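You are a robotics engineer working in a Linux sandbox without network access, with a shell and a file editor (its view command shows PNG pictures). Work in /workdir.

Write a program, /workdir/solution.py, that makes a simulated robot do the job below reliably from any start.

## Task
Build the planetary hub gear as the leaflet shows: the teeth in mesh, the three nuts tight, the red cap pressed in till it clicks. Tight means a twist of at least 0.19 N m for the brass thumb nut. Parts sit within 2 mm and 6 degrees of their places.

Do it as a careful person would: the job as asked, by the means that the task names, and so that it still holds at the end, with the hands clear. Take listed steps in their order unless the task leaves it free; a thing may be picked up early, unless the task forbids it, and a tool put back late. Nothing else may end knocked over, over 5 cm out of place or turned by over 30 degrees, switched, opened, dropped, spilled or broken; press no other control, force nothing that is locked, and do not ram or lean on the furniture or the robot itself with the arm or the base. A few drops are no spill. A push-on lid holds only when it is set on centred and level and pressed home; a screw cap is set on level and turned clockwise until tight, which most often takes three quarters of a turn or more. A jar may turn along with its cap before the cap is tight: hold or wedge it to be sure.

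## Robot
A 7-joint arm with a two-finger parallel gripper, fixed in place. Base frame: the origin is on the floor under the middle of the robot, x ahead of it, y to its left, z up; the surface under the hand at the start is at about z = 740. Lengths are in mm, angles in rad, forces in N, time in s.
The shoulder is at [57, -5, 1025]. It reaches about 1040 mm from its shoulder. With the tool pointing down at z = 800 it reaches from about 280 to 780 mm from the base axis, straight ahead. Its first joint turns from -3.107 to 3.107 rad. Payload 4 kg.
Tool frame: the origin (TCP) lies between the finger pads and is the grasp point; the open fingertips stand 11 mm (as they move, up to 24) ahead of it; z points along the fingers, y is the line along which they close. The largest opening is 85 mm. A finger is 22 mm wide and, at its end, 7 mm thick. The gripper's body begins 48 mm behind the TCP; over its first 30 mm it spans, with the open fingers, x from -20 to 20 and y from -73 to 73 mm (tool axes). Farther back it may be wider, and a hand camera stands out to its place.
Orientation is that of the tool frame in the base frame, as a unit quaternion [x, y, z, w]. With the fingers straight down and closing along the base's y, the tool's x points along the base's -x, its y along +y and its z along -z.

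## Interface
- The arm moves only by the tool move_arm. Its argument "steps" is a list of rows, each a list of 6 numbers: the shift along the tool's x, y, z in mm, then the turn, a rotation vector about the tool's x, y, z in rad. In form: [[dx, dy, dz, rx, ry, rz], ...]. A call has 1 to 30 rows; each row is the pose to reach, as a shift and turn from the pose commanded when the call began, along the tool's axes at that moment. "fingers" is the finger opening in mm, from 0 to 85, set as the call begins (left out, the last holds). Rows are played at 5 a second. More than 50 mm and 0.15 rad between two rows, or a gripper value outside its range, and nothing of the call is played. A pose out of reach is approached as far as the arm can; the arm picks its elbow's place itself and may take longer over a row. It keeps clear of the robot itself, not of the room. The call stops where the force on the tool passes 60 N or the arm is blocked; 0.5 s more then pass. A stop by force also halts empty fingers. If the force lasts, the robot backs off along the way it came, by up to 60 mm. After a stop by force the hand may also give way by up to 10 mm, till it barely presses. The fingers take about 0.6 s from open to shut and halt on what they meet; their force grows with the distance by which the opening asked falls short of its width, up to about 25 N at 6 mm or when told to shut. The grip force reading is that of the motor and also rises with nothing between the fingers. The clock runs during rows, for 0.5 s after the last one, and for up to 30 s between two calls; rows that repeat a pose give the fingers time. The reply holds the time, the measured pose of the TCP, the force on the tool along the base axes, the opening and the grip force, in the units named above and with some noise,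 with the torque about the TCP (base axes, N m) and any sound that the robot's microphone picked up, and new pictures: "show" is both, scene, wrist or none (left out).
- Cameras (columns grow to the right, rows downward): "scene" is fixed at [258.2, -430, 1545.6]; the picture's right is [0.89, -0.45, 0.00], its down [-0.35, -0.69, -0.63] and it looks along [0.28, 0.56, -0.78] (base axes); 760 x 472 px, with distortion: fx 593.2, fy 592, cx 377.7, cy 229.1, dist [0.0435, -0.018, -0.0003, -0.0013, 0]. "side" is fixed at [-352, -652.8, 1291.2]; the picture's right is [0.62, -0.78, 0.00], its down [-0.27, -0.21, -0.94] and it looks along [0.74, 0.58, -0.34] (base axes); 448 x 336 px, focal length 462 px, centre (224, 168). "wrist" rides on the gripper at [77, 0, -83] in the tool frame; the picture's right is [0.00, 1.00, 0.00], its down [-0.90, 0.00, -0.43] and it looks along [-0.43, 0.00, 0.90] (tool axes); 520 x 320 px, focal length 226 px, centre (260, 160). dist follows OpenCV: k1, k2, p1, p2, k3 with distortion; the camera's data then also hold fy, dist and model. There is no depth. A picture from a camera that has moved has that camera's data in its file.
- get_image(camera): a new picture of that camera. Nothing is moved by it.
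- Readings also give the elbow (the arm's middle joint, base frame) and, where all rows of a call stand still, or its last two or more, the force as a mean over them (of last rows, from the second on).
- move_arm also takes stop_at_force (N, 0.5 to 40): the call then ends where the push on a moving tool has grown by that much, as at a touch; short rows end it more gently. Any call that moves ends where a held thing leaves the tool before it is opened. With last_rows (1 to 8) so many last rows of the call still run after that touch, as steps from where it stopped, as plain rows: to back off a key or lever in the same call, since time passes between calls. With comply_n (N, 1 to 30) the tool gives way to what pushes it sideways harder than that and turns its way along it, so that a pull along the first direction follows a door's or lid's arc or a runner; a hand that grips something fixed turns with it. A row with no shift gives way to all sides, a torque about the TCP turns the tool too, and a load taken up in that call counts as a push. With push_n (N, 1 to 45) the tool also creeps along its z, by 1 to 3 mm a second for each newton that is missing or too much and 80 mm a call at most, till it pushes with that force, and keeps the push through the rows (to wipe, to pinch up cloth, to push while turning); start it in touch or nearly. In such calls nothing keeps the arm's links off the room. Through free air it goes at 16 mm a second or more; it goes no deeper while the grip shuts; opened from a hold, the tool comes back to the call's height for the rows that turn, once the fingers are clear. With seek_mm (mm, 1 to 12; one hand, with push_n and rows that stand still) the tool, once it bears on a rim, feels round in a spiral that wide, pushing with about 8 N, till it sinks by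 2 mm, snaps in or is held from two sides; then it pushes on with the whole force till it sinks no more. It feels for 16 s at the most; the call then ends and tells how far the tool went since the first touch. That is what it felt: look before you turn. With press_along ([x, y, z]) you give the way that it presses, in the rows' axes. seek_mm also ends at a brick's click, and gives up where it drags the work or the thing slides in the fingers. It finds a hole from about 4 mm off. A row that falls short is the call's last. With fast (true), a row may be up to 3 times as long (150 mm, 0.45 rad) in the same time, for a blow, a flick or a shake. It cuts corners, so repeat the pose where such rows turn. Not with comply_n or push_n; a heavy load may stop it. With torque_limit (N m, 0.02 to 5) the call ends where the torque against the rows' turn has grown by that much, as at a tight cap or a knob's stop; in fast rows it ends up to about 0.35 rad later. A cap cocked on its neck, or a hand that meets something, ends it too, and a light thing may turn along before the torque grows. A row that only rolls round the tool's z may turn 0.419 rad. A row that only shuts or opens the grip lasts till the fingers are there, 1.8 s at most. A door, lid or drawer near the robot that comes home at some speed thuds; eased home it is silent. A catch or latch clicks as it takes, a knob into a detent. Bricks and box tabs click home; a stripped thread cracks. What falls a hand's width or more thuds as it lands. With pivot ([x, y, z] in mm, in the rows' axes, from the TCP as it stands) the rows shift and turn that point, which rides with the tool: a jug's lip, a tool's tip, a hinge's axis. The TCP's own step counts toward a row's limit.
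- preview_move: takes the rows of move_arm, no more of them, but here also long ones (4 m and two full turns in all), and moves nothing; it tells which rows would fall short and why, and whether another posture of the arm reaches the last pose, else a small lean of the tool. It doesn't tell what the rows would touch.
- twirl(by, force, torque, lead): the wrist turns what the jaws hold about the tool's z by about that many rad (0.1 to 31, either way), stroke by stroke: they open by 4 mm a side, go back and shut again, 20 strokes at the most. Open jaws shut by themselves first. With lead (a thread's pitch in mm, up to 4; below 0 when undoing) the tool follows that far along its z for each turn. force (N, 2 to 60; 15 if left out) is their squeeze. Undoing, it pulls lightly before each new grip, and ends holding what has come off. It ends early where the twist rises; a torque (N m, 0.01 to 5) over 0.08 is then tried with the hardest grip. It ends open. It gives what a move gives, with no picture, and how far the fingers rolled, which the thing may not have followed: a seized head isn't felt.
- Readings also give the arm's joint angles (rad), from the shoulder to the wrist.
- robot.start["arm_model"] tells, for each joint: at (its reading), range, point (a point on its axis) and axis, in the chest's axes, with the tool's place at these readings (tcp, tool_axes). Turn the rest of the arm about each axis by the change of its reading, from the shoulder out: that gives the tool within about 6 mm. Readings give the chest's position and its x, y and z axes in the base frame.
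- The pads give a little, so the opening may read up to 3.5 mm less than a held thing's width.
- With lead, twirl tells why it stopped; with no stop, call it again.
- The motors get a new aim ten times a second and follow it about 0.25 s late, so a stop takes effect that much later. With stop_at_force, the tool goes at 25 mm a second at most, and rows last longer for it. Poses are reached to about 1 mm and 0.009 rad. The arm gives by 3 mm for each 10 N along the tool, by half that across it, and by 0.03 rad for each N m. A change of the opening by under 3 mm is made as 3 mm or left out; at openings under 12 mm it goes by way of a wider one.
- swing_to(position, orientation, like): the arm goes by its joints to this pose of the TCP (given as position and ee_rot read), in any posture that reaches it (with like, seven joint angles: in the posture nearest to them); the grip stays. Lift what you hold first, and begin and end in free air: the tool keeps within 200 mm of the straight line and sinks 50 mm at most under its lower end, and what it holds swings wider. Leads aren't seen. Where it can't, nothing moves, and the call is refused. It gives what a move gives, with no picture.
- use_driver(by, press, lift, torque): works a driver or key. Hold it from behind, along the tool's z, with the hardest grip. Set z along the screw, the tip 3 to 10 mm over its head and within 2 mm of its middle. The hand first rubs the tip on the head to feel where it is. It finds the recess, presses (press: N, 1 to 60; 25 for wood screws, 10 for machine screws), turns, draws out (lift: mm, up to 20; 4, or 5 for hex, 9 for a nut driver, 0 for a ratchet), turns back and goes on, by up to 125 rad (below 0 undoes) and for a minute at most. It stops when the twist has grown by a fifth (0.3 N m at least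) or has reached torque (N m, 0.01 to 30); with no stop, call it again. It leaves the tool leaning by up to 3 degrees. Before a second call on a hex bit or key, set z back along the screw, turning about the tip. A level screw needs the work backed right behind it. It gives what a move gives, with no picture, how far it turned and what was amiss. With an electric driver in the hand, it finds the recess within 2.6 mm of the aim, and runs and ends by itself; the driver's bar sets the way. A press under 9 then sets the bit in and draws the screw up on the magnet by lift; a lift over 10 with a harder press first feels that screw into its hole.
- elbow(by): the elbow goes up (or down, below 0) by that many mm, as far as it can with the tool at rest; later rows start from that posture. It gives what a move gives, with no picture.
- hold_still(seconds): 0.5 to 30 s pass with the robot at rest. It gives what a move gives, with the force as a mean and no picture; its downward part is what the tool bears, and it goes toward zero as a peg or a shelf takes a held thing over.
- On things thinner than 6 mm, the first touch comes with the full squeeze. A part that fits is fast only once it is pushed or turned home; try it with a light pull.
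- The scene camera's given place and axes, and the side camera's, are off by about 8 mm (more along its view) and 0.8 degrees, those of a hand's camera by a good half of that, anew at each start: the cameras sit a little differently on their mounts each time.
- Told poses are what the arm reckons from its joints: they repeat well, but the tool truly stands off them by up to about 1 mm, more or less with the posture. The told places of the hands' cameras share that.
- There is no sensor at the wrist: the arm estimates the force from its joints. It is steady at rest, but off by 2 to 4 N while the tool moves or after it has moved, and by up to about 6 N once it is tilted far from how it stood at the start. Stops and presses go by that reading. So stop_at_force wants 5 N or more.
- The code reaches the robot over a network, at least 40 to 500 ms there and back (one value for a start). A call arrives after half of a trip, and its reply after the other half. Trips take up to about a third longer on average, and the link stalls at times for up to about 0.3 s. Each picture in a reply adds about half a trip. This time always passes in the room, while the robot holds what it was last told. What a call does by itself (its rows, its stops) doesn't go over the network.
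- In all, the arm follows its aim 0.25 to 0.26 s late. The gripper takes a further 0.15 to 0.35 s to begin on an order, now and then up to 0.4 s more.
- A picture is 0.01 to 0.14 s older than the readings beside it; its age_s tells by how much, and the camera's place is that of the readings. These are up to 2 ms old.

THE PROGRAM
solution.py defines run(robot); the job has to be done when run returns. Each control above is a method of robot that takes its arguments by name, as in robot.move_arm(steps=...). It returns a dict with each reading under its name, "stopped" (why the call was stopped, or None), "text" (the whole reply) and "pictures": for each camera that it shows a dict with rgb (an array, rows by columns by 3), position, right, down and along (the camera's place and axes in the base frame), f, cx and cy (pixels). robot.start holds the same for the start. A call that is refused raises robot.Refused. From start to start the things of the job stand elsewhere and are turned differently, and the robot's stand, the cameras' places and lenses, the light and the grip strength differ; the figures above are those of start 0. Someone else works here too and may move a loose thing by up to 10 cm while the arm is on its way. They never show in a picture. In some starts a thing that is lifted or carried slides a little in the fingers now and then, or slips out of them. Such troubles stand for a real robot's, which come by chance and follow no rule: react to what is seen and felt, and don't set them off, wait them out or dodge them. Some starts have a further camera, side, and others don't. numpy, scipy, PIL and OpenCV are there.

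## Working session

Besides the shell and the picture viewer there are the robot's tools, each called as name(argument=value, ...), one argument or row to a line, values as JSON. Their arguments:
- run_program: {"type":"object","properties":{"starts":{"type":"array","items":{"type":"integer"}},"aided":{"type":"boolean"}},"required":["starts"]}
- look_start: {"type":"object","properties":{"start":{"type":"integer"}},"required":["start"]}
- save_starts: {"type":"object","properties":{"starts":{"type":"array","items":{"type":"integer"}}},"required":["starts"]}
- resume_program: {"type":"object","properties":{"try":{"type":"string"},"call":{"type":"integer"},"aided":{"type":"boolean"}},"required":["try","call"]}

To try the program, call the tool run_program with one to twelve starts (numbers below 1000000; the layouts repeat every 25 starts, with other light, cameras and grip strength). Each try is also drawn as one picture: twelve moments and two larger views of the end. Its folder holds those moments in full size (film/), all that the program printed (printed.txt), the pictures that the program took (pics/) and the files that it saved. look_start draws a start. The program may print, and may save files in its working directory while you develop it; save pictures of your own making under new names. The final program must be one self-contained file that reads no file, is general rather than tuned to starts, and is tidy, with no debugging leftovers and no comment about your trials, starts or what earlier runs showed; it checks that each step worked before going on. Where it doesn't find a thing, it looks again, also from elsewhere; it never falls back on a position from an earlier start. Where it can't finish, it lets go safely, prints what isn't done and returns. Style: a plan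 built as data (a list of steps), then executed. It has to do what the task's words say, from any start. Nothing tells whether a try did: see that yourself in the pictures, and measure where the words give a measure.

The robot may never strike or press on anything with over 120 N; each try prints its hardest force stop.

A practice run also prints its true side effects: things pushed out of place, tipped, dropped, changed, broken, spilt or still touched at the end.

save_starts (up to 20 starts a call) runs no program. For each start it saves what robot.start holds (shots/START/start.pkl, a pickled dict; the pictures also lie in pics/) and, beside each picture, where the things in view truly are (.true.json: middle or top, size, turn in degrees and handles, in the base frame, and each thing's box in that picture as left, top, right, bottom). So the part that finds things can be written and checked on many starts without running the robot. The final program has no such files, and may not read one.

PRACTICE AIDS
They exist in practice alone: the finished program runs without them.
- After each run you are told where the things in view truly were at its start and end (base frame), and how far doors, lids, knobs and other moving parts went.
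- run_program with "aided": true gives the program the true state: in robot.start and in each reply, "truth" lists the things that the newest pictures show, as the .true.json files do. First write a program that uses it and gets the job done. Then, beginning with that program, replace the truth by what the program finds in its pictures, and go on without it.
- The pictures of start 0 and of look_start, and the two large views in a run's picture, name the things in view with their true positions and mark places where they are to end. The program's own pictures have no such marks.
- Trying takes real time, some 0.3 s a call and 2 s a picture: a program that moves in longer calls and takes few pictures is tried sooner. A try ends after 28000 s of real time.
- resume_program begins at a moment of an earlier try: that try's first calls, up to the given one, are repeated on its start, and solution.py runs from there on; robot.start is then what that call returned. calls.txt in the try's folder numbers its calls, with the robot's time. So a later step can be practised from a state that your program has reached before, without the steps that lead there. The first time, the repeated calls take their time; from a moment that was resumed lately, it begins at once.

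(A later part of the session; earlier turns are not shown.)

```bash
cd /workdir && for s in 19 15 8 12 14 18 1 4; do echo "=== $s"; grep -E "INJECTED|TROUBLE|LOCATE|CRASH|put down" runs/017_start$s/trace.txt | sed -e 's/(the readings are from after the stop); the commanded pose is now the measured one//' -e 's/a move ended early (stopped in //' | cut -c1-170 | tail -26; done
```

```text
=== 19
[81] INJECTED pin False [542.1, 234.9, 816.1] 0.0
[81] TROUBLE row 1: the held thing left the tool)
[88] LOCATE pin 0.8 [542. 235.] [568.6 260.2  11. ] [0.27 0.9  0.34] ([549.0, 278.0, 26.0], 0, -100.0)
[187] TROUBLE row 10: the force on the tool passed its limit at 87 N )
[188] TROUBLE row 2: the force on the tool passed its limit at 79 N )
[189] TROUBLE row 2: the force on the tool passed its limit at 72 N )
[190] TROUBLE row 3: the force on the tool passed its limit at 92 N )
[191] TROUBLE row 3: the force on the tool passed its limit at 90 N )
[192] TROUBLE row 3: the force on the tool passed its limit at 71 N )
=== 15
[47] put down ring [330. 350.] -0.1 0.0 0.15 True
[133] INJECTED washer False [506.1, 110.4, 797.3] 0.0
[133] TROUBLE row 1: the held thing left the tool)
[140] LOCATE washer 1.5 [518.  95.] [550.6  97.9  17. ] [0. 0. 1.] ([551.0, 99.0, 16.0], 0, -87.0)
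[146] LOCATE washer 1.51 [551.  98.] [542.9  62.9  13. ] [-0.06  0.5   0.87] ([543.0, 64.0, 13.0], 28, -87.0)
[153] put down washer [450.  10.] 5.3 1.2 0.97 True
[162] TROUBLE the fingers missed the washer
[171] LOCATE washer 2.08 [451.  11.] [450.7  11.5   2. ] [-0.09  0.    1.  ] ([451.0, 12.0, 1.0], 0, -117.0)
[177] TROUBLE the fingers missed the washer
[188] LOCATE washer 2.09 [451.  12.] [450.7   9.5   2. ] [-0.09  0.    1.  ] ([451.0, 10.0, 1.0], 0, -118.0)
[195] TROUBLE the fingers missed the washer
[312] TROUBLE row 9: the force on the tool passed its limit at 65 N )
[313] TROUBLE row 2: the force on the tool passed its limit at 79 N )
[314] TROUBLE row 2: the force on the tool passed its limit at 102 N )
[315] TROUBLE row 2: the force on the tool passed its limit at 92 N )
[316] TROUBLE row 2: the force on the tool passed its limit at 69 N )
[317] TROUBLE row 2: the force on the tool passed its limit at 71 N )
=== 8
[46] INJECTED ring False [550.8, 196.9, 798.4] 0.0
[46] TROUBLE row 1: the held thing left the tool)
[53] LOCATE ring 1.18 [591. 261.] [581.7 248.2  21.5] [0.02 0.17 0.98] ([581.0, 243.0, 21.0], 0, 22.0)
[64] TROUBLE the hand does not get to its place
[66] TROUBLE row 9: the held thing left the tool; the commanded pose is now the measured one)
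[75] LOCATE ring 1.31 [584. 313.] [581.3 311.3  13.5] [-0.04  0.08  1.  ] ([581.0, 310.0, 19.0], 9, 143.0)
[87] put down ring [590. 330.] 11.1 0.0 0.0 True
[101] LOCATE ring 1.44 [590. 330.] [590.  337.2  31.5] [-0.06  0.34  0.94] ([590.0, 338.0, 30.0], 20, 155.0)
[109] put down ring [290. 330.] 2.1 0.8 0.35 True
[255] INJECTED planet False [510.8, 202.3, 845.4] 0.0
[255] TROUBLE row 1: the held thing left the tool)
[262] LOCATE planet 0.76 [520. 184.] [486.9 176.4  10.5] [ 0.  0. -1.] ([486.0, 177.0, 12.0], 180, 78.0)
[348] TROUBLE the planet is out of reach
[348] TROUBLE the planet is out of reach
[348] TROUBLE the planet is out of reach
[371] TROUBLE the planet is out of reach
[371] TROUBLE the planet is out of reach
[371] TROUBLE the planet is out of reach
=== 12
[174] put down ring [550. 310.] 4.3 0.0 0.0 True
[186] LOCATE ring 1.2 [550. 310.] [548.8 312.   15.5] [ 0.04 -0.08  1.  ] ([547.0, 311.0, 19.0], 9, 157.0)
[196] put down ring [550. 310.] 4.7 0.0 0.0 True
[198] TROUBLE the ring does not come to stand
[208] LOCATE ring 1.21 [550. 310.] [547.1 311.8  15.5] [ 0.04 -0.08  1.  ] ([548.0, 310.0, 19.0], 9, 157.0)
[218] put down ring [550. 310.] 4.3 0.0 0.0 True
[230] LOCATE ring 1.21 [550. 310.] [548.9 311.8  15.5] [ 0.04 -0.08  1.  ] ([548.0, 311.0, 19.0], 9, 157.0)
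[240] put down ring [550. 310.] 5.0 0.0 0.0 True
[252] LOCATE ring 1.21 [550. 310.] [548.9 312.   14.5] [ 0.04 -0.08  1.  ] ([548.0, 311.0, 19.0], 9, 157.0)
[262] put down ring [550. 310.] 4.0 0.0 0.0 True
[274] LOCATE ring 1.21 [550. 310.] [548.9 312.   15.5] [ 0.04 -0.08  1.  ] ([548.0, 311.0, 19.0], 9, 157.0)
[284] put down ring [550. 310.] 5.1 0.0 0.0 True
[296] LOCATE ring 1.21 [550. 310.] [548.9 311.1  14.5] [ 0.04 -0.08  1.  ] ([548.0, 311.0, 19.0], 9, 157.0)
[306] put down ring [550. 310.] 5.1 0.0 0.0 True
[308] TROUBLE the ring does not come to stand
[318] LOCATE ring 1.21 [550. 310.] [548.9 311.8  14.5] [ 0.04 -0.08  1.  ] ([548.0, 311.0, 19.0], 9, 157.0)
[328] put down ring [550. 310.] 5.3 0.0 0.0 True
[340] LOCATE ring 1.21 [550. 310.] [548.9 311.1  13.5] [ 0.04 -0.08  1.  ] ([548.0, 311.0, 19.0], 9, 157.0)
[350] put down ring [550. 310.] 4.9 0.0 0.0 True
[362] LOCATE ring 1.21 [550. 310.] [548.9 311.8  15.5] [ 0.04 -0.08  1.  ] ([548.0, 311.0, 19.0], 9, 156.0)
[372] put down ring [550. 310.] 4.8 0.0 0.0 True
[384] LOCATE ring 1.2 [550. 310.] [548.9 311.8  15.5] [ 0.04 -0.08  1.  ] ([548.0, 310.0, 19.0], 9, 157.0)
[394] put down ring [550. 310.] 4.2 0.0 0.0 True
[406] LOCATE ring 1.2 [550. 310.] [546.9 312.   15.5] [ 0.04 -0.08  1.  ] ([547.0, 310.0, 19.0], 9, 157.0)
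[416] put down ring [550. 310.] 5.6 0.0 0.0 True
[418] TROUBLE the ring does not come to stand
=== 14
[49] INJECTED ring False [463.2, 260.7, 808.5] 0.0
[49] TROUBLE row 1: the held thing left the tool)
[56] LOCATE ring 1.26 [493. 321.] [471.6 322.9  22. ] [0.02 0.17 0.98] ([472.0, 318.0, 23.0], 2, 141.0)
[69] TROUBLE the hand does not get to its place
[71] TROUBLE row 5: the held thing left the tool; the commanded pose is now the measured one)
[78] LOCATE ring 1.44 [528. 330.] [541.9 329.7  32.5] [0.29 0.31 0.91] ([540.0, 328.0, 30.0], 20, -174.0)
[89] put down ring [570. 330.] 15.8 0.0 0.44 True
[103] LOCATE ring 1.37 [570. 330.] [571.1 330.   30.5] [0.34 0.   0.94] ([570.0, 329.0, 30.0], 20, 175.0)
[113] put down ring [570. 330.] 12.6 0.0 0.35 True
[127] LOCATE ring 1.36 [570. 330.] [570.1 328.   31.5] [ 0.33 -0.09  0.94] ([569.0, 327.0, 30.0], 20, -151.0)
[134] put down ring [570. 370.] 11.5 0.0 0.35 True
[146] LOCATE ring 1.32 [570. 370.] [568.9 370.   11.5] [0. 0. 1.] ([568.0, 369.0, 17.0], 7, -105.0)
[156] put down ring [590. 330.] -0.1 0.0 0.0 True
[168] LOCATE ring 1.3 [590. 330.] [590. 330.  12.] [-0.04 -0.08  1.  ] ([589.0, 329.0, 17.0], 7, -109.0)
[179] INJECTED ring False [619.7, 282.5, 780.6] 12.6
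[179] TROUBLE row 1: the held thing left the tool)
[186] TROUBLE the hand does not get to its place
[188] TROUBLE row 3: the held thing left the tool; the commanded pose is now the measured one)
=== 18
[48] TROUBLE the fingers missed the ring
[55] LOCATE ring 1.26 [656. 450.] [632.3 525.1  26.5] [-0.18 -0.19  0.97] ([627.0, 534.0, 9.0], 0, -90.0)
[61] LOCATE ring 1.44 [632. 525.] [626.1 534.3   9. ] [0. 0. 1.] ([627.0, 534.0, 9.0], 0, -90.0)
[70] put down ring [370. 530.] -0.4 0.0 0.3 True
[81] INJECTED ring False [520.4, 312.1, 822.2] 0.0
[81] TROUBLE row 1: the held thing left the tool)
[88] LOCATE ring 1.35 [474. 372.] [470.7 362.3  15.5] [-0.09  0.    1.  ] ([470.0, 365.0, 24.0], 14, -82.0)
[98] TROUBLE the hand does not get to its place
[105] LOCATE ring 1.36 [471. 362.] [464.6 365.4  16. ] [-0.04  0.08  1.  ] ([463.0, 365.0, 23.0], 13, -84.0)
[111] TROUBLE the fingers met something on the way to the ring
[118] LOCATE ring 1.36 [465. 365.] [464.6 365.4  16. ] [-0.04  0.08  1.  ] ([463.0, 365.0, 23.0], 13, -84.0)
[124] TROUBLE the fingers met something on the way to the ring
[144] TROUBLE row 10: the force on the tool passed its limit at 91 N )
=== 1
[35] TROUBLE row 3: the force on the tool passed its limit at 60 N )
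[80] put down ring [430. 370.] 0.3 0.0 0.3 True
[294] put down cover [430. 510.] 0.1 0.0 0.3 True
[303] TROUBLE row 4: the held thing left the tool; the commanded pose is now the measured one)
[310] LOCATE cover 1.77 [434. 494.] [429.6 509.3  10.5] [0. 0. 1.] ([430.0, 508.0, 9.0], 0, -54.0)
[333] INJECTED cap False [686.7, -172.4, 790.8] 0.0
[333] TROUBLE row 1: the held thing left the tool)
[340] LOCATE cap 1.87 [ 687. -172.] [ 686.7 -172.4   10. ] [0. 0. 1.] None
[348] INJECTED cap False [686.8, -172.6, 790.6] 0.0
[348] TROUBLE row 1: the held thing left the tool)
[355] LOCATE cap 1.86 [ 686. -172.] [ 684.4 -175.1   10. ] [0. 0. 1.] None
[389] INJECTED nut False [676.0, 265.8, 845.2] 0.0
[389] TROUBLE row 1: the held thing left the tool)
[396] LOCATE nut 1.62 [656. 261.] [675.9 264.9  66. ] [0. 0. 1.] ([676.0, 266.0, 65.0], 0, 39.0)
[403] put down nut [530. 270.] 1.0 0.0 0.0 True
[418] INJECTED nut True [649.8, 253.9, 868.0] 0.0
[418] TROUBLE row 1: the held thing left the tool)
[425] LOCATE nut 1.44 [640. 260.] [581.3 295.9  12. ] [-0.13  0.99  0.  ] ([581.0, 296.0, 12.0], 90, -171.0)
[431] LOCATE nut 1.61 [581. 296.] [581.3 295.9  12. ] [-0.13  0.99  0.  ] ([581.0, 296.0, 12.0], 90, -171.0)
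[437] put down nut [490. 310.] 0.6 1.2 1.05 True
=== 4
[44] put down ring [410. 370.] -0.4 0.0 0.3 True
[54] INJECTED ring False [449.6, 332.2, 783.4] 0.0
[54] TROUBLE row 1: the held thing left the tool)
[61] LOCATE ring 1.5 [410. 370.] [411.7 373.2  10. ] [0. 0. 1.] ([411.0, 372.0, 9.0], 0, 94.0)
[208] INJECTED planet False [647.6, 129.4, 812.2] 0.0
[208] TROUBLE row 1: the held thing left the tool)
[215] LOCATE planet 1.26 [660. 114.] [669.7  99.7  12. ] [0. 0. 1.] ([669.0, 100.0, 12.0], 0, 139.0)
[258] put down planet [410. 170.] 0.1 0.0 0.15 True
[303] INJECTED cover False [453.1, 598.7, 803.3] 0.0
[303] TROUBLE row 1: the held thing left the tool)
[310] LOCATE cover 1.69 [480. 614.] [497.6 619.   10.5] [0. 0. 1.] ([497.0, 618.0, 9.0], 0, -156.0)
[319] put down cover [370. 550.] 0.1 0.0 0.3 True
[333] INJECTED cover False [601.6, 274.6, 838.4] 0.0
[333] TROUBLE row 1: the held thing left the tool)
[340] LOCATE cover 1.5 [588. 290.] [583.1 273.8  61. ] [0.34 0.   0.94] ([582.0, 274.0, 60.0], 20, 149.0)
[347] put down cover [430. 270.] 0.8 0.0 0.35 True
```

```bash
cd /workdir && cat src/b_see.py; cat tmp/L.py; ls runs/017_start5; ls tmp
```

```text
# ---------------------------------------------------------------- seeing

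class View:
    """A wrist picture with its camera. `mount` corrects the told place and axes of the camera."""

    def __init__(self, picture, mount):
        self.focal = picture["f"]
        self.centre = np.array([picture["cx"], picture["cy"]]) - 0.5
        rgb = picture["rgb"]
        if picture.get("dist") is not None:
            lens = np.array([[self.focal, 0, self.centre[0]], [0, self.focal, self.centre[1]], [0, 0, 1]])
            rgb = cv2.undistort(rgb, lens, np.array(picture["dist"], float))
        self.rgb = rgb.astype(np.float32)
        self.layers = {}
        self.open = np.ones(rgb.shape[:2], np.uint8)
        axes = np.array([picture["right"], picture["down"], picture["along"]]).T
        self.told_axes = Rotation.from_matrix(axes).as_matrix()
        self.told_place = np.array(picture["position"], float)
        self.remount(mount)

    def remount(self, mount):
        self.place = self.told_place + self.told_axes @ mount[:3]
        self.axes = self.told_axes @ Rotation.from_rotvec(mount[3:6]).as_matrix()

    def project(self, points):
        local = (points - self.place) @ self.axes
        return local[..., :2] / np.maximum(local[..., 2:], 1.0) * self.focal + self.centre

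    def on_plane(self, pixels, z):
        flat = (pixels - self.centre) / self.focal
        rays = np.concatenate([flat, np.ones_like(flat[..., :1])], -1) @ self.axes.T
        return self.place[:2] + rays[..., :2] * (z - self.place[2]) / np.minimum(rays[..., 2:], -0.05)

    def hide(self, points):
        """Marks the picture of a convex body as not to be used."""
        hull = cv2.convexHull(np.clip(self.project(points), -2000, 2000).astype(np.int32))
        cv2.fillConvexPoly(self.open, hull, 0)

    def read(self, layer, pixels):
        return map_coordinates(layer, [pixels[..., 1], pixels[..., 0]], order=1, output=float)

    def shows(self, pixels):
        return self.read(self.open, pixels) > 0.99

    def from_above(self, layers, z, xs, ys):
        """Resamples picture layers on a level grid; rows follow x and columns y."""
        grid = np.stack(np.meshgrid(xs, ys, [z], indexing="ij"), -1)[:, :, 0]
        pixels = self.project(grid).astype(np.float32)
        return [cv2.remap(np.float32(layer), pixels, None, cv2.INTER_LINEAR) for layer in layers]

    def layer(self, name):
        """A picture layer in which things of the named colour are bright."""
        if name not in self.layers:
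            red, green, blue = np.moveaxis(self.rgb + 12, 2, 0)
            ratios = {"grey": (red + green + blue) / 3, "warm": red / blue, "red": red / green, "blue": blue / red}
            self.layers[name] = 100 * np.log(ratios[name])
        return self.layers[name]


@dataclass
class Rim:
    """A level circular edge of a part; `sign` is +1 where the inside is brighter in `layer`.

    With `facing` only the arc counts whose outer wall looks to the camera (+1) or away from it (-1).
    """
    radius: float
    z: float
    layer: str
    sign: int
    offset: tuple = (0.0, 0.0)      # distance and angle from the part's axis
    facing: int = 0

    def centre(self, pose):
        return pose[:2] + polar(self.offset[0], self.offset[1] + pose[2])

    def count(self):
        return int(np.clip(5 * self.radius, 20, 120))


def edge_slopes(view, rim, centres, floor, offsets):
    """The brightness step across a rim, for each centre, point of the rim and radial offset."""
    spokes = circle((0, 0), 1.0, 0.0, rim.count())
    base = np.c_[centres, np.full(len(centres), floor + rim.z)]
    pixels = view.project(base[:, None, None] + spokes[None, :, None] * (rim.radius + offsets)[:, None])
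    levels = view.read(view.layer(rim.layer), pixels)
    outward = (view.place[:2] - centres) @ spokes[:, :2].T - rim.radius
    return pixels, -rim.sign * levels, view.shows(pixels).all(-1) & (rim.facing * outward >= 0)


def coarse_fit(view, rims, pose, floor, reach):
    """Tries shifts of the pose on a grid and returns the one at which the rims stand out most."""
    steps = np.arange(-reach, reach + 0.01, max(0.5, reach / 12))
    shifts = np.stack(np.meshgrid(steps, steps), -1).reshape(-1, 2)
    span = max(0.7, reach / 14)
    score = np.zeros(len(shifts))
    for rim in rims:
        _, levels, seen = edge_slopes(view, rim, rim.centre(pose) + shifts, floor, np.array([-span, span]))
        score += (np.clip(levels[..., 1] - levels[..., 0], -25, 25) * seen).mean(1) * np.sqrt(rim.count())
    return pose + np.r_[shifts[score.argmax()], 0]


def edge_pixels(view, rim, pose, floor, width=1.3):
    """The picture points of a rim near where the pose puts it, and how many were looked for."""
    centre = rim.centre(pose)
    grain = norm(np.r_[centre, floor + rim.z] - view.place) / view.focal / 4
    offsets = np.arange(-round(width / grain) - 5, round(width / grain) + 6) * grain
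    pixels, levels, seen = (a[0] for a in edge_slopes(view, rim, centre[None], floor, offsets))
    slope = gaussian_filter1d(levels, 2, axis=1, order=1) * 4
    peak, row = slope[:, 4:-4].argmax(1) + 4, np.arange(len(slope))
    before, top, after = slope[row, peak - 1], slope[row, peak], slope[row, peak + 1]
    part = 0.5 * (before - after) / np.minimum(before - 2 * top + after, -1e-6)
    found = pixels[row, peak] + part[:, None] * (pixels[row, peak + 1] - pixels[row, peak])
    return found[seen & (top > 3) & (top >= before) & (top >= after)], int(seen.sum())


def rim_misses(view, rim, pixels, pose, floor):
    return norm(view.on_plane(pixels, floor + rim.z) - rim.centre(pose)) - rim.radius


def fit_rims(view, rims, pose, floor, reach=3.0, turn_doubt=1e-4):
    """Fits x, y and turn of a part to its rims. Returns the pose and the share of rim that agrees."""
    guess = np.r_[pose, 0.0][:3]
    pose = coarse_fit(view, rims, guess, floor, reach)
    for width in (1.6, 1.0):
        edges = [edge_pixels(view, rim, pose, floor, width) for rim in rims]

        def misses(x):
            return [rim_misses(view, rim, pixels, x[:3], floor) - swell
                    for rim, (pixels, _), swell in zip(rims, edges, x[3:])]

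        def costs(x):
            return np.concatenate(misses(x) + [x[3:] * 2, (x[:2] - pose[:2]) * 0.02, [(x[2] - guess[2]) / turn_doubt * 0.1]])

        best = least_squares(costs, np.r_[pose, np.zeros(len(rims))], loss="soft_l1", f_scale=0.12,
                             x_scale=np.r_[1, 1, 0.02, np.ones(len(rims))]).x
        pose = best[:3]
    agreeing = sum((abs(m) < 0.45).sum() for m in misses(best))
    wanted = max(sum(seen for _, seen in edges), 0.3 * sum(rim.count() for rim in rims))
    return pose, agreeing / wanted


def fit_turned(view, rims, pose, floor):
    """Like fit_rims, for a threefold part whose place is known well and whose turn is not."""
    turns, span = pose[2] + np.arange(-THIRD / 2, THIRD / 2, 0.02), np.array([-1.5, 1.5])
    contrast = sum(np.diff(edge_slopes(view, rim, np.array([rim.centre(np.r_[pose[:2], t]) for t in turns]),
                                       floor, span)[1]).mean((1, 2)) for rim in rims)
    return fit_rims(view, rims, np.r_[pose[:2], turns[contrast.argmax()]], floor, 1.0, 0.1)


def tooth_phase(view, centre, z, radii, teeth):
    """The angle of a bright tooth, and how clearly the pattern of that many teeth shows (0 to 1)."""
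    count = teeth * 12
    angles = np.arange(count) * 2 * np.pi / count
    pixels = view.project(np.array([circle(centre, r, z, count) for r in np.linspace(*radii, 4)]))
    seen = view.shows(pixels).all(0)
    levels = view.read(view.layer("grey"), pixels).mean(0)
    trend = gaussian_filter1d(levels * seen, 8, mode="wrap") / (gaussian_filter1d(seen * 1.0, 8, mode="wrap") + 1e-6)
    ripple = (levels - trend) * seen
    wave = (ripple * np.exp(1j * teeth * angles)).sum()
    return np.angle(wave) / teeth, abs(wave) / (np.sqrt((ripple ** 2).sum() * seen.sum() / 2) + 1e-6)


def bench_colour(views):
    """The commonest hue in some views of the bench, as log red/green and log blue/green."""
    logs = np.log(np.concatenate([cv2.blur(v.rgb, (5, 5))[v.open > 0][::7] for v in views]) + 4)
    hues = logs[:, [0, 2]] - logs[:, [1]]
    hue = np.median(hues, 0)
    for radius in (0.15, 0.08, 0.05):
        hue = np.median(hues[norm(hues - hue) < radius], 0)
    return hue


def colour_layers(view, bench_hue):
    """For each named colour a layer from 0 to 1, and the log brightness beside the bench's."""
    logs = np.log(cv2.GaussianBlur(view.rgb, (0, 0), 0.6) + 4)
    red, blue = np.moveaxis(logs[..., [0, 2]] - logs[..., [1]] - bench_hue, 2, 0)
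    plain = (np.hypot(red, blue) < 0.07) & (view.open > 0)
    light = logs[..., 1] - np.median(logs[..., 1][plain] if plain.sum() > 500 else logs[..., 1])

    def over(value, low, high):
        return np.clip((value - low) / (high - low), 0, 1)

    warmth, white = red - blue, over(view.rgb.min(2), 225, 245)
    layers = {
        "bench": over(np.hypot(red, blue), 0.12, 0.07) * over(light, -0.85, -0.6) * (1 - white),
        "red": over(red, 0.5, 0.65) * over(blue, -0.5, -0.35),
        "blue": over(warmth, -0.2, -0.35),
        "yellow": over(blue, -0.17, -0.27),
        "cream": over(warmth, 0.2, 0.27) * over(warmth, 0.55, 0.45) * over(light, -0.7, -0.5),
        "steel": np.maximum(over(warmth, 0.07, 0.13) * over(blue, -0.25, -0.17) * over(light, -0.9, -0.6), white),
        "black": over(light, -0.45, -0.7) * over(np.hypot(red, blue), 0.4, 0.3),
    }
    layers["drab"] = 1 - np.max([layers[name] for name in ("bench", "red", "blue", "yellow", "cream")], 0)
    layers["light"], layers["shine"] = light, light - blue
    return {name: np.float32(layer) for name, layer in layers.items()}


def cream_patches(view, layers):
    """The convex outlines of the cream patches in a picture: the leaflet and the pin block."""
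    cream = cv2.morphologyEx(np.uint8(layers["cream"] > 0.5) & view.open, cv2.MORPH_OPEN, np.ones((3, 3)))
    cream = cv2.morphologyEx(cream, cv2.MORPH_CLOSE, np.ones((5, 5)))
    for outline in cv2.findContours(cream, cv2.RETR_EXTERNAL, cv2.CHAIN_APPROX_SIMPLE)[0]:
        hull = cv2.convexHull(outline)
        if cv2.contourArea(outline) > max(400, 0.6 * cv2.contourArea(hull)):
            yield hull[:, 0]


def leaflet_mask(view, layers, floor):
    """The part of the picture that the leaflet covers: a cream patch far wider than the pin block."""
    mask = np.zeros_like(view.open)
    for hull in cream_patches(view, layers):
        if min(cv2.minAreaRect(np.float32(view.on_plane(hull * 1.0, floor)))[1]) > 95:
            cv2.fillConvexPoly(mask, hull, 1)
    return mask


def spot_pin_block(view, layers, floor):
    """The three sockets of the pin block as (score, xy), if all of the block shows."""
    for hull in cream_patches(view, layers):
        corners = cv2.boxPoints(cv2.minAreaRect(np.float32(view.on_plane(hull * 1.0, floor + 14))))
        short, long = sorted((corners[1] - corners[0], corners[2] - corners[1]), key=norm)
        misfit = abs(norm(long) - BLOCK_LENGTH) + abs(norm(short) - BLOCK_WIDTH)
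        if misfit < 22:
            yield from ((2 - misfit / 22, corners.mean(0) + k * PIN_PITCH * long / norm(long)) for k in (-1, 0, 1))


# What each upright part looks like, as tests on circles (radius, height) round its axis.
# A test wants the mean of a layer on the first circle, less that on the second, to reach a value.
LOOKS = {
    "carrier": [("steel", (57, 12), None, 0.7), ("light", (59, 12), (67, 11), 0.2), ("steel", (20, 15), None, 0.5),
                ("bench", (80, 0), None, 0.5)],
    "ring": [("black", (59, 19), None, 0.85), ("light", (67, 19), (59, 19), 0.35), ("bench", (20, 0), None, 0.5)],
    "cover": [("blue", (43, 5), None, 0.75), ("blue", (43, 5), (52, 5), 0.6), ("blue", (26, 5), None, 0.6)],
    "cap": [("red", (10, 14), None, 0.85), ("red", (12.5, 14), (17.5, 14), 0.5), ("bench", (24, 14), None, 0.35)],
    "nut": [("yellow", (8, 22), None, 0.85), ("light", (4.6, 22), (1, 22), 0.45), ("yellow", (10, 22), (15, 22), 0.5),
            ("bench", (20, 22), None, 0.35)],
    "sun": [("yellow", (7.5, 24), None, 0.8), ("light", (7.2, 24), (3.3, 24), 0.6), ("yellow", (12, 14), None, 0.8),
            ("bench", (26, 14), None, 0.4)],
    "planet": [("steel", (8, 24), None, 0.65), ("light", (7.5, 24), (3.3, 24), 0.6), ("steel", (13, 14), None, 0.6),
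               ("bench", (30, 14), None, 0.4)],
    "washer": [("yellow", (9, 17), None, 0.85), ("shine", (9, 17), (2.5, 17), 0.2), ("shine", (10.5, 17), (15.5, 17), 0.3),
               ("yellow", (2.5, 17), None, 0.5), ("yellow", (18, 10), None, 0.7)],
}


def spot_parts(view, bench_hue, floor, kinds):
    """Finds upright parts of the given kinds; returns (score, kind, xy), best first."""
    layers = colour_layers(view, bench_hue)
    usable = view.open & (1 - leaflet_mask(view, layers, floor))
    found = [(score, "pin", xy) for score, xy in spot_pin_block(view, layers, floor) if "pin" in kinds]
    for kind in (k for k in kinds if k in LOOKS):
        key, (radius, z), _, _ = LOOKS[kind][0]
        scale = view.focal / (view.place[2] - floor - z)
        stride = max(1, int(scale * (2.5 if radius > 40 else 1.2)))
        near = cv2.blur(layers[key] * usable, (int(2.4 * radius * scale),) * 2)[::stride, ::stride] > 0.08
        places = view.on_plane(np.argwhere(near)[:, ::-1] * float(stride), floor + z)
        score = np.zeros(len(places))
        for name, *rounds, wanted in LOOKS[kind]:
            value = np.zeros(len(places))
            for sign, (r, height) in zip((1, -1), filter(None, rounds)):
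                pixels = view.project(circle((0, 0), r, floor + height, 20) + np.c_[places, 0 * score][:, None])
                seen = view.read(usable, pixels)
                value += sign * (view.read(layers[name], pixels) * seen).sum(1) / (seen.sum(1) + 1e-6)
                value[seen.mean(1) < 0.6] = -9
            score += value / wanted / len(LOOKS[kind])
            places, score = places[value >= wanted], score[value >= wanted]
        while len(places):
            same = norm(places - places[score.argmax()]) < max(18, radius)
            best = same & (score > 0.97 * score.max())
            found.append((float(score.max()), kind, places[best].mean(0)))
            places, score = places[~same], score[~same]
    return sorted(found, key=lambda item: -item[0])


import pickle, numpy as np, cv2, sys
sys.path.insert(0,'/workdir')
np.set_printoptions(suppress=True, linewidth=200, precision=3)
def calls(run):
    L=pickle.load(open(f'/workdir/runs/{run}/log.pkl','rb'))
    return [None]+[e for e in L if e[0]!='trace']   # 1-based
def pic(C,n):
    for k in range(n,0,-1):
        p=C[k][2].get('pictures') or {}
        if 'wrist' in p: return p['wrist']
def grid(ims,n,file,scale=1):
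    ims=[cv2.resize(np.uint8(np.clip(i,0,255)),None,fx=scale,fy=scale,interpolation=cv2.INTER_CUBIC) for i in ims]
    h=max(i.shape[0] for i in ims); w=max(i.shape[1] for i in ims)
    ims=[cv2.copyMakeBorder(i,0,h-i.shape[0],0,w-i.shape[1],cv2.BORDER_CONSTANT) for i in ims]
    while len(ims)%n: ims.append(np.zeros_like(ims[0]))
    cv2.imwrite(file,np.vstack([np.hstack(ims[i:i+n]) for i in range(0,len(ims),n)])[...,::-1])
calls.txt
film
film.png
kept.pkl
log.pkl
pics
printed.txt
solution.py
states.pkl
trace.txt
L.py
a.png
a1.py
a2.py
a3.py
a4.py
a5.py
a6.py
b.png
cal1.py
cal2.py
cap.py
col.py
dev_cap.py
dev_drop.py
dev_inject.py
dev_nut.py
dev_nut2.py
dev_nut3.py
dev_pinch.py
dev_resume.py
dev_ring.py
dev_short.py
fall.pkl
g.png
geo.py
ld.py
leaf105.png
leaf170.png
leaf250.png
m0.png
m12.png
m16.png
m4.png
m8.png
meas.py
mkfall.py
mock.py
mount0.npy
mount1.npy
mount13.npy
mount18.npy
mount3.npy
mount7.npy
mountb0.npy
mountb1.npy
mountb13.npy
mountb18.npy
mountb3.npy
mountb7.npy
parts0.png
parts1.png
parts2.png
s0.png
s1.png
s13.png
s18.png
s3.png
s7.png
side.py
t1.py
t_out.py
w0.png
w1.png
```

```bash
cd /workdir && cat tmp/a5.py; python3 tmp/a5.py 017_start1 31-36 | cut -c1-330; echo; python3 tmp/a5.py 017_start19 184-189 | cut -c1-330; echo;  python3 tmp/a5.py 017_start18 139-145 | cut -c1-330
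```

```text
from L import *
run=sys.argv[1]; C=calls(run)
for rng in sys.argv[2:]:
    a,b=map(int,rng.split('-'))
    for k in range(a,b+1):
        r=C[k][2]; kw=dict(C[k][1]); st=kw.pop('steps',(0,[]))
        print(k,st[0],np.round(np.array(st[1],float),2),kw,r['t'],r['position'],r['finger_gap'],r['contact_force'],np.round(r['joint angles'],2),r['text'].split('1.0]]')[-1].strip()[:150])
    print()
31 3 [-20.02   0.05  74.07  -0.     0.     0.  ] {} 63.6 [650.3, 258.1, 829.8] 19.9 [-0.6, 0.0, 0.6] [ 0.46  0.99  0.12  0.96 -0.11  1.2  -1.59] 
32 1 [0. 0. 0. 0. 0. 0.] {'show': 'wrist'} 64.6 [650.4, 258.1, 830.0] 19.9 [-0.7, -0.1, 0.4] [ 0.46  0.99  0.12  0.96 -0.11  1.2  -1.59] 
33 17 [27.69  1.38 56.44  0.    0.   -1.6 ] {'fingers': 0.0} 69.3 [657.8, 231.4, 802.9] 0.0 [-17.7, -7.7, 43.1] [ 0.27  1.03 -0.24  1.    0.23  1.13 -0.13] 
34 1 [0. 0. 0. 0. 0. 0.] {} 70.3 [657.8, 231.4, 802.9] 0.0 [-17.5, -7.6, 43.1] [ 0.27  1.03 -0.24  1.    0.23  1.13 -0.13] 
35 3 [ 0.24 -0.15 29.38  0.   -0.01  0.  ] {'fingers': 0.0} 71.5 [659.7, 232.4, 803.0] 0.0 [-2.1, -1.3, 3.4] [ 0.27  1.03 -0.24  1.    0.23  1.13 -0.12] stops so far: 1, the hardest at 60 N
stopped in row 3: the force on the tool passed its limit at 60 N (the readings are from after the stop); the comm
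36 2 [  0.26   0.1  -27.     0.    -0.     0.  ] {} 72.7 [660.3, 232.7, 828.3] 0.0 [0.3, -0.4, 0.3] [ 0.27  1.   -0.24  0.97  0.22  1.18 -0.12] stops so far: 1, the hardest at 60 N


184 1 [0. 0. 0. 0. 0. 0.] {'show': 'wrist'} 336.9 [702.2, 84.2, 956.1] 19.6 [1.9, 3.4, -1.0] [ 0.13  0.51 -0.    1.78  0.01  0.12 -0.01] 
185 8 [-48.   281.96 -43.23  -0.3   -0.     0.33] {} 339.3 [675.1, -203.6, 956.1] 19.6 [1.7, 3.0, 0.3] [-0.32  0.51  0.01  1.78 -0.03  0.12  0.03] 
186 1 [0. 0. 0. 0. 0. 0.] {'show': 'wrist'} 340.2 [675.0, -203.7, 956.8] 19.6 [1.8, 2.8, 0.6] [-0.32  0.5   0.01  1.78 -0.03  0.12  0.03] 
187 11 [ 141.78 -353.53  228.63    0.23    0.32   -0.18] {'fingers': 0} 345.3 [936.4, -24.8, 922.1] 0.0 [-3.0, 4.8, 1.7] [ 0.11  1.    0.22  1.12 -0.1   0.07 -0.11] stops so far: 1, the hardest at 87 N
stopped in row 10: the force on the tool passed its limit at 87 N (the readings are from after the stop); the com
188 4 [ 14.36 -86.76  93.1    0.08   0.07  -0.04] {'fingers': 0} 346.7 [938.0, -22.6, 923.2] 0.0 [-5.0, 4.3, 3.5] [ 0.11  1.    0.22  1.07 -0.1   0.15 -0.11] stops so far: 2, the hardest at 87 N
stopped in row 2: the force on the tool passed its limit at 79 N (the readings are from after the stop); the comm
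189 4 [ 15.97 -84.46  92.07   0.08   0.11  -0.04] {'fingers': 0} 348.0 [938.5, -21.1, 923.5] 0.0 [-5.2, 3.5, 3.2] [ 0.11  1.    0.22  1.06 -0.1   0.16 -0.11] stops so far: 3, the hardest at 87 N
stopped in row 2: the force on the tool passed its limit at 72 N (the readings are from after the stop); the comm


139 1 [0. 0. 0. 0. 0. 0.] {'show': 'wrist'} 217.0 [502.8, 473.1, 956.1] 19.9 [1.0, 1.5, 3.7] [ 0.81  0.51 -0.    1.78 -0.02  0.12  0.03] 
140 8 [-47.97 281.59 -43.11  -0.3   -0.     0.34] {} 219.2 [664.1, 233.8, 956.2] 19.9 [0.6, 3.6, 3.0] [ 0.36  0.51  0.    1.78 -0.05  0.13  0.05] 
141 1 [0. 0. 0. 0. 0. 0.] {'show': 'wrist'} 220.0 [664.0, 233.8, 956.1] 19.9 [0.9, 3.0, 2.5] [ 0.37  0.51  0.    1.78 -0.05  0.12  0.05] 
142 8 [-47.82 281.75 -43.26  -0.3    0.     0.33] {} 222.3 [705.4, -52.0, 956.6] 19.9 [0.6, 3.1, 0.4] [-0.07  0.5   0.02  1.78 -0.08  0.12  0.08] 
143 1 [0. 0. 0. 0. 0. 0.] {'show': 'wrist'} 223.1 [705.4, -52.5, 956.7] 19.9 [-0.1, 2.9, 0.4] [-0.07  0.5   0.02  1.78 -0.08  0.12  0.08] 
144 11 [ 206.35 -291.94  210.21    0.17    0.32   -0.14] {'fingers': 0} 229.3 [962.5, 167.3, 953.6] 0.0 [-3.5, 2.3, 5.3] [ 0.3   1.06  0.24  0.84 -0.13  0.3  -0.1 ] stops so far: 1, the hardest at 91 N
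stopped in row 10: the force on the tool passed its limit at 91 N (the readings are from after the stop); the com
145 1 [0. 0. 0. 0. 0. 0.] {'fingers': 20} 231.1 [961.8, 167.8, 954.9] 19.9 [-0.7, 3.9, 4.0] [ 0.31  1.06  0.25  0.84 -0.13  0.3  -0.1 ] stops so far: 1, the hardest at 91 N
```

```bash
cd /workdir && sed -n 1,16p runs/017_start1/trace.txt | cut -c1-260; echo; awk '/INJECTED pin/{f=1} f' runs/017_start19/trace.txt | cut -c1-260 | head -40
```

```text
[0] STEP find the carrier t 0.0 cpu 0.4
[3] HIGH [ 2.2 -0.7  1.4  1.5  0.7  1.7  2.5] [ 0.6  0.1 -0.1  2.   0.   0.8 -0. ]
[19] stock carrier2.0@662,230 carrier1.2@1098,-30
[34] reaim [-0.4 -0.2 29.4] 0.013 [-17.5, -7.6, 43.1]
[35] STOPPED stopped in row 3: the force on the tool passed its limit at 60 N (the readings are from after the stop); the commanded pose is now the measured one [659.7, 232.4, 803.0]
[35] TROUBLE a move ended early (stopped in row 3: the force on the tool passed its limit at 60 N (the readings are from after the stop); the commanded pose is now the measured one)
PRINT While trying to find the carrier: a move ended early (stopped in row 3: the force on the tool passed its limit at 60 N (the readings are from after the stop); the commanded pose is now the measured one)
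[35] STEP find the carrier t 71.5 cpu 2.2
[38] HIGH [ 0.3  1.  -0.2  1.   0.2  1.1 -0.1] [ 0.6  0.1 -0.2  2.   0.   0.8 -0. ]
[56] stock carrier2.0@663,231 carrier1.3@1114,-30
[71] calib [ -2.624   2.444   7.759   0.006  -0.003   0.    659.407 232.049   0.068 739.9    -0.186   0.35 ] 0.075
[71] stock nut2.4@489,218 nut2.2@422,136 sun1.2@509,100 nut2.4@423,-24 washer2.0@526,87 washer2.0@526,40 washer1.8@526,-6 washer1.8@526,-52 planet2.1@593,45 cap2.0@687,-173 sun1.9@690,58 planet2.1@656,-34 planet1.2@831,89 ring2.2@712,421 pin1.7@546,467 pin1.7@
[71] STEP lay the ring gear on the carrier t 140.1 cpu 6.5
[73] measure ring [721.5  420.24   0.07] [ 9.4 -0.8] 0.98 0.84
[76] grip ring [ -1.06 -55.36  18.3 ] 12.4 21.8 [0.2, -0.6, 0.2] 0.0 0.3 0.3
[80] put down ring [430. 370.] 0.3 0.0 0.3 True

[81] INJECTED pin False [542.1, 234.9, 816.1] 0.0
[81] TROUBLE a move ended early (stopped in row 1: the held thing left the tool)
PRINT While trying to stand pin 2 in its hole: a move ended early (stopped in row 1: the held thing left the tool)
[82] STEP stand pin 2 in its hole t 153.2 cpu 5.9
[88] LOCATE pin 0.8 [542. 235.] [568.6 260.2  11. ] [0.27 0.9  0.34] ([549.0, 278.0, 26.0], 0, -100.0)
[91] HIGH [ 0.1  0.7 -0.3  1.6  0.3  0.8 -0.1] [ 0.7  0.1 -0.2  2.   0.   0.8 -0. ]
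[107] stock sun1.3@489,-27 sun1.2@516,-28 nut2.3@590,-154 nut2.2@563,-257 planet2.0@409,19 planet1.9@431,-107 washer1.6@510,-139 washer1.6@508,-47 nut2.1@764,-234 cap2.0@665,-89 pin2.5@535,192 pin2.5@542,236 pin2.5@550,279 sun1.8@680,30 washer1.8@510,-184 wash
[107] strays 0.18@265,365 0.15@275,550 0.30@330,-190 0.17@350,-315 0.19@430,200 0.14@470,-115 0.17@470,105 0.13@590,-265 0.14@650,-10 0.16@725,235 0.14@985,265 0.30@995,-30 0.19@995,140
[109] measure pin [549.53 277.94   0.  ] [-0.1 -1.2] 1.0 1.0
[112] grip pin [-0.4   0.12 32.8 ] 10.0 35.4 [0.7, 1.3, 1.9] 0.0 0.0 0.0
[116] carrier [0.452 0.056 0.   ] 0.93
[118] lowered pin 9.8 [0.06 0.31] [1.8, 1.5, -1.1]
[119] seek [665.9 163.6 797. ] [-1.6, -1.7, 6.4] , 1.0]]
[121] lowered pin -0.93 [0.76 0.71] [-0.4, -2.1, 4.0]
[124] reaim [ 0.5  2.7 -2.1] 0.01 [-0.1, 1.1, -1.1]
[127] carrier [-0.099 -0.028  0.001] 0.79
[127] seat pin 1 [-1.04 -0.12] 0.65
[127] STEP stand pin 3 in its hole t 241.9 cpu 9.6
[129] measure pin [806.37 303.7    0.  ] [-6.7  5.5] 0.5 1.0
[131] measure pin [811.56 298.9    0.  ] [-1.5  0.7] 0.5 1.0
[134] HIGH [ 1.   1.1  0.8  1.4  0.  -0.1 -0.9] [ 0.8  0.1 -0.1  2.1  0.   0.8  0. ]
[150] stock planet1.9@533,70 sun1.2@489,-27 sun1.2@517,-27 nut2.4@590,-154 nut2.1@563,-256 planet2.0@410,19 planet1.8@431,-107 washer1.7@510,-139 washer1.6@507,-47 nut2.0@763,-234 cap2.0@665,-89 pin2.5@534,192 pin2.5@542,235 pin2.5@550,279 sun1.8@680,30 washer
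[150] strays 0.18@270,365 0.16@270,545 0.15@320,70 0.27@335,-185 0.26@350,-310 0.19@430,200 0.14@465,-115 0.15@470,105 0.15@650,-10 0.15@715,235 0.15@985,270 0.27@995,-30 0.22@1000,140 0.13@1035,-160
[152] measure pin [845.16 325.48   0.  ] [-7.2  3.5] 0.3 1.0
[154] measure pin [851.78 326.13   0.  ] [-0.6  4.2] 0.15 1.0
[157] measure pin [888.49 340.59   0.  ] [-2.2 -3. ] 0.3 1.0
[159] measure pin [892.47 335.94   0.  ] [ 1.8 -7.7] 0.4 1.0
[161] measure pin [527.57 200.05   0.  ] [-6.5  7.9] 0.2 1.0
[163] measure pin [530.42 199.1    0.  ] [-3.6  6.9] 0.25 1.0
[165] measure pin [541.95 285.89   0.  ] [-7.8  7.1] 0.2 1.0
[167] measure pin [551.49 278.48   0.  ] [ 1.7 -0.3] 0.25 1.0
[170] HIGH [ 1.   0.9  1.   1.5 -0.8  1.2  0.6] [ 0.4  0.1 -0.1  2.   0.   0.8 -0. ]
[186] stock planet1.9@431,-107 sun1.2@491,-30 planet1.9@410,20 washer1.6@507,-47 washer1.5@510,-91 nut2.0@591,-153 nut2.0@563,-256 washer1.8@511,-184 cap2.0@665,-88 washer1.6@509,-139 cover1.6@524,439 planet2.0@533,70 pin2.4@535,191 pin2.4@542,234 pin2.4@549,2
[186] strays 0.13@200,265 0.14@240,200 0.19@265,-370 0.26@275,-250 0.19@350,305 0.16@395,480 0.17@430,-205 0.20@465,105 0.15@485,10 0.16@505,-385 0.14@630,-150 0.12@745,85 0.20@995,-95 0.26@1000,55 0.25@1000,90 0.18@1000,370 0.36@1025,320 0.16@1030,240 0.13@10
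[187] STOPPED stopped in row 10: the force on the tool passed its limit at 87 N (the readings are from after the stop); the commanded pose is now the measured one [936.4, -24.8, 922.1]
[187] TROUBLE a move ended early (stopped in row 10: the force on the tool passed its limit at 87 N (the readings are from after the stop); the commanded pose is now the measured one)
PRINT While trying to stand pin 3 in its hole: a move ended early (stopped in row 10: the force on the tool passed its limit at 87 N (the readings are from after the stop); the commanded pose is now the measured one)
[187] STEP stand pin 3 in its hole t 345.3 cpu 14.5
[188] STOPPED stopped in row 2: the force on the tool passed its limit at 79 N (the readings are from after the stop); the commanded pose is now the measured one [938.0, -22.6, 923.2]
[188] TROUBLE a move ended early (stopped in row 2: the force on the tool passed its limit at 79 N (the readings are from after the stop); the commanded pose is now the measured one)
```

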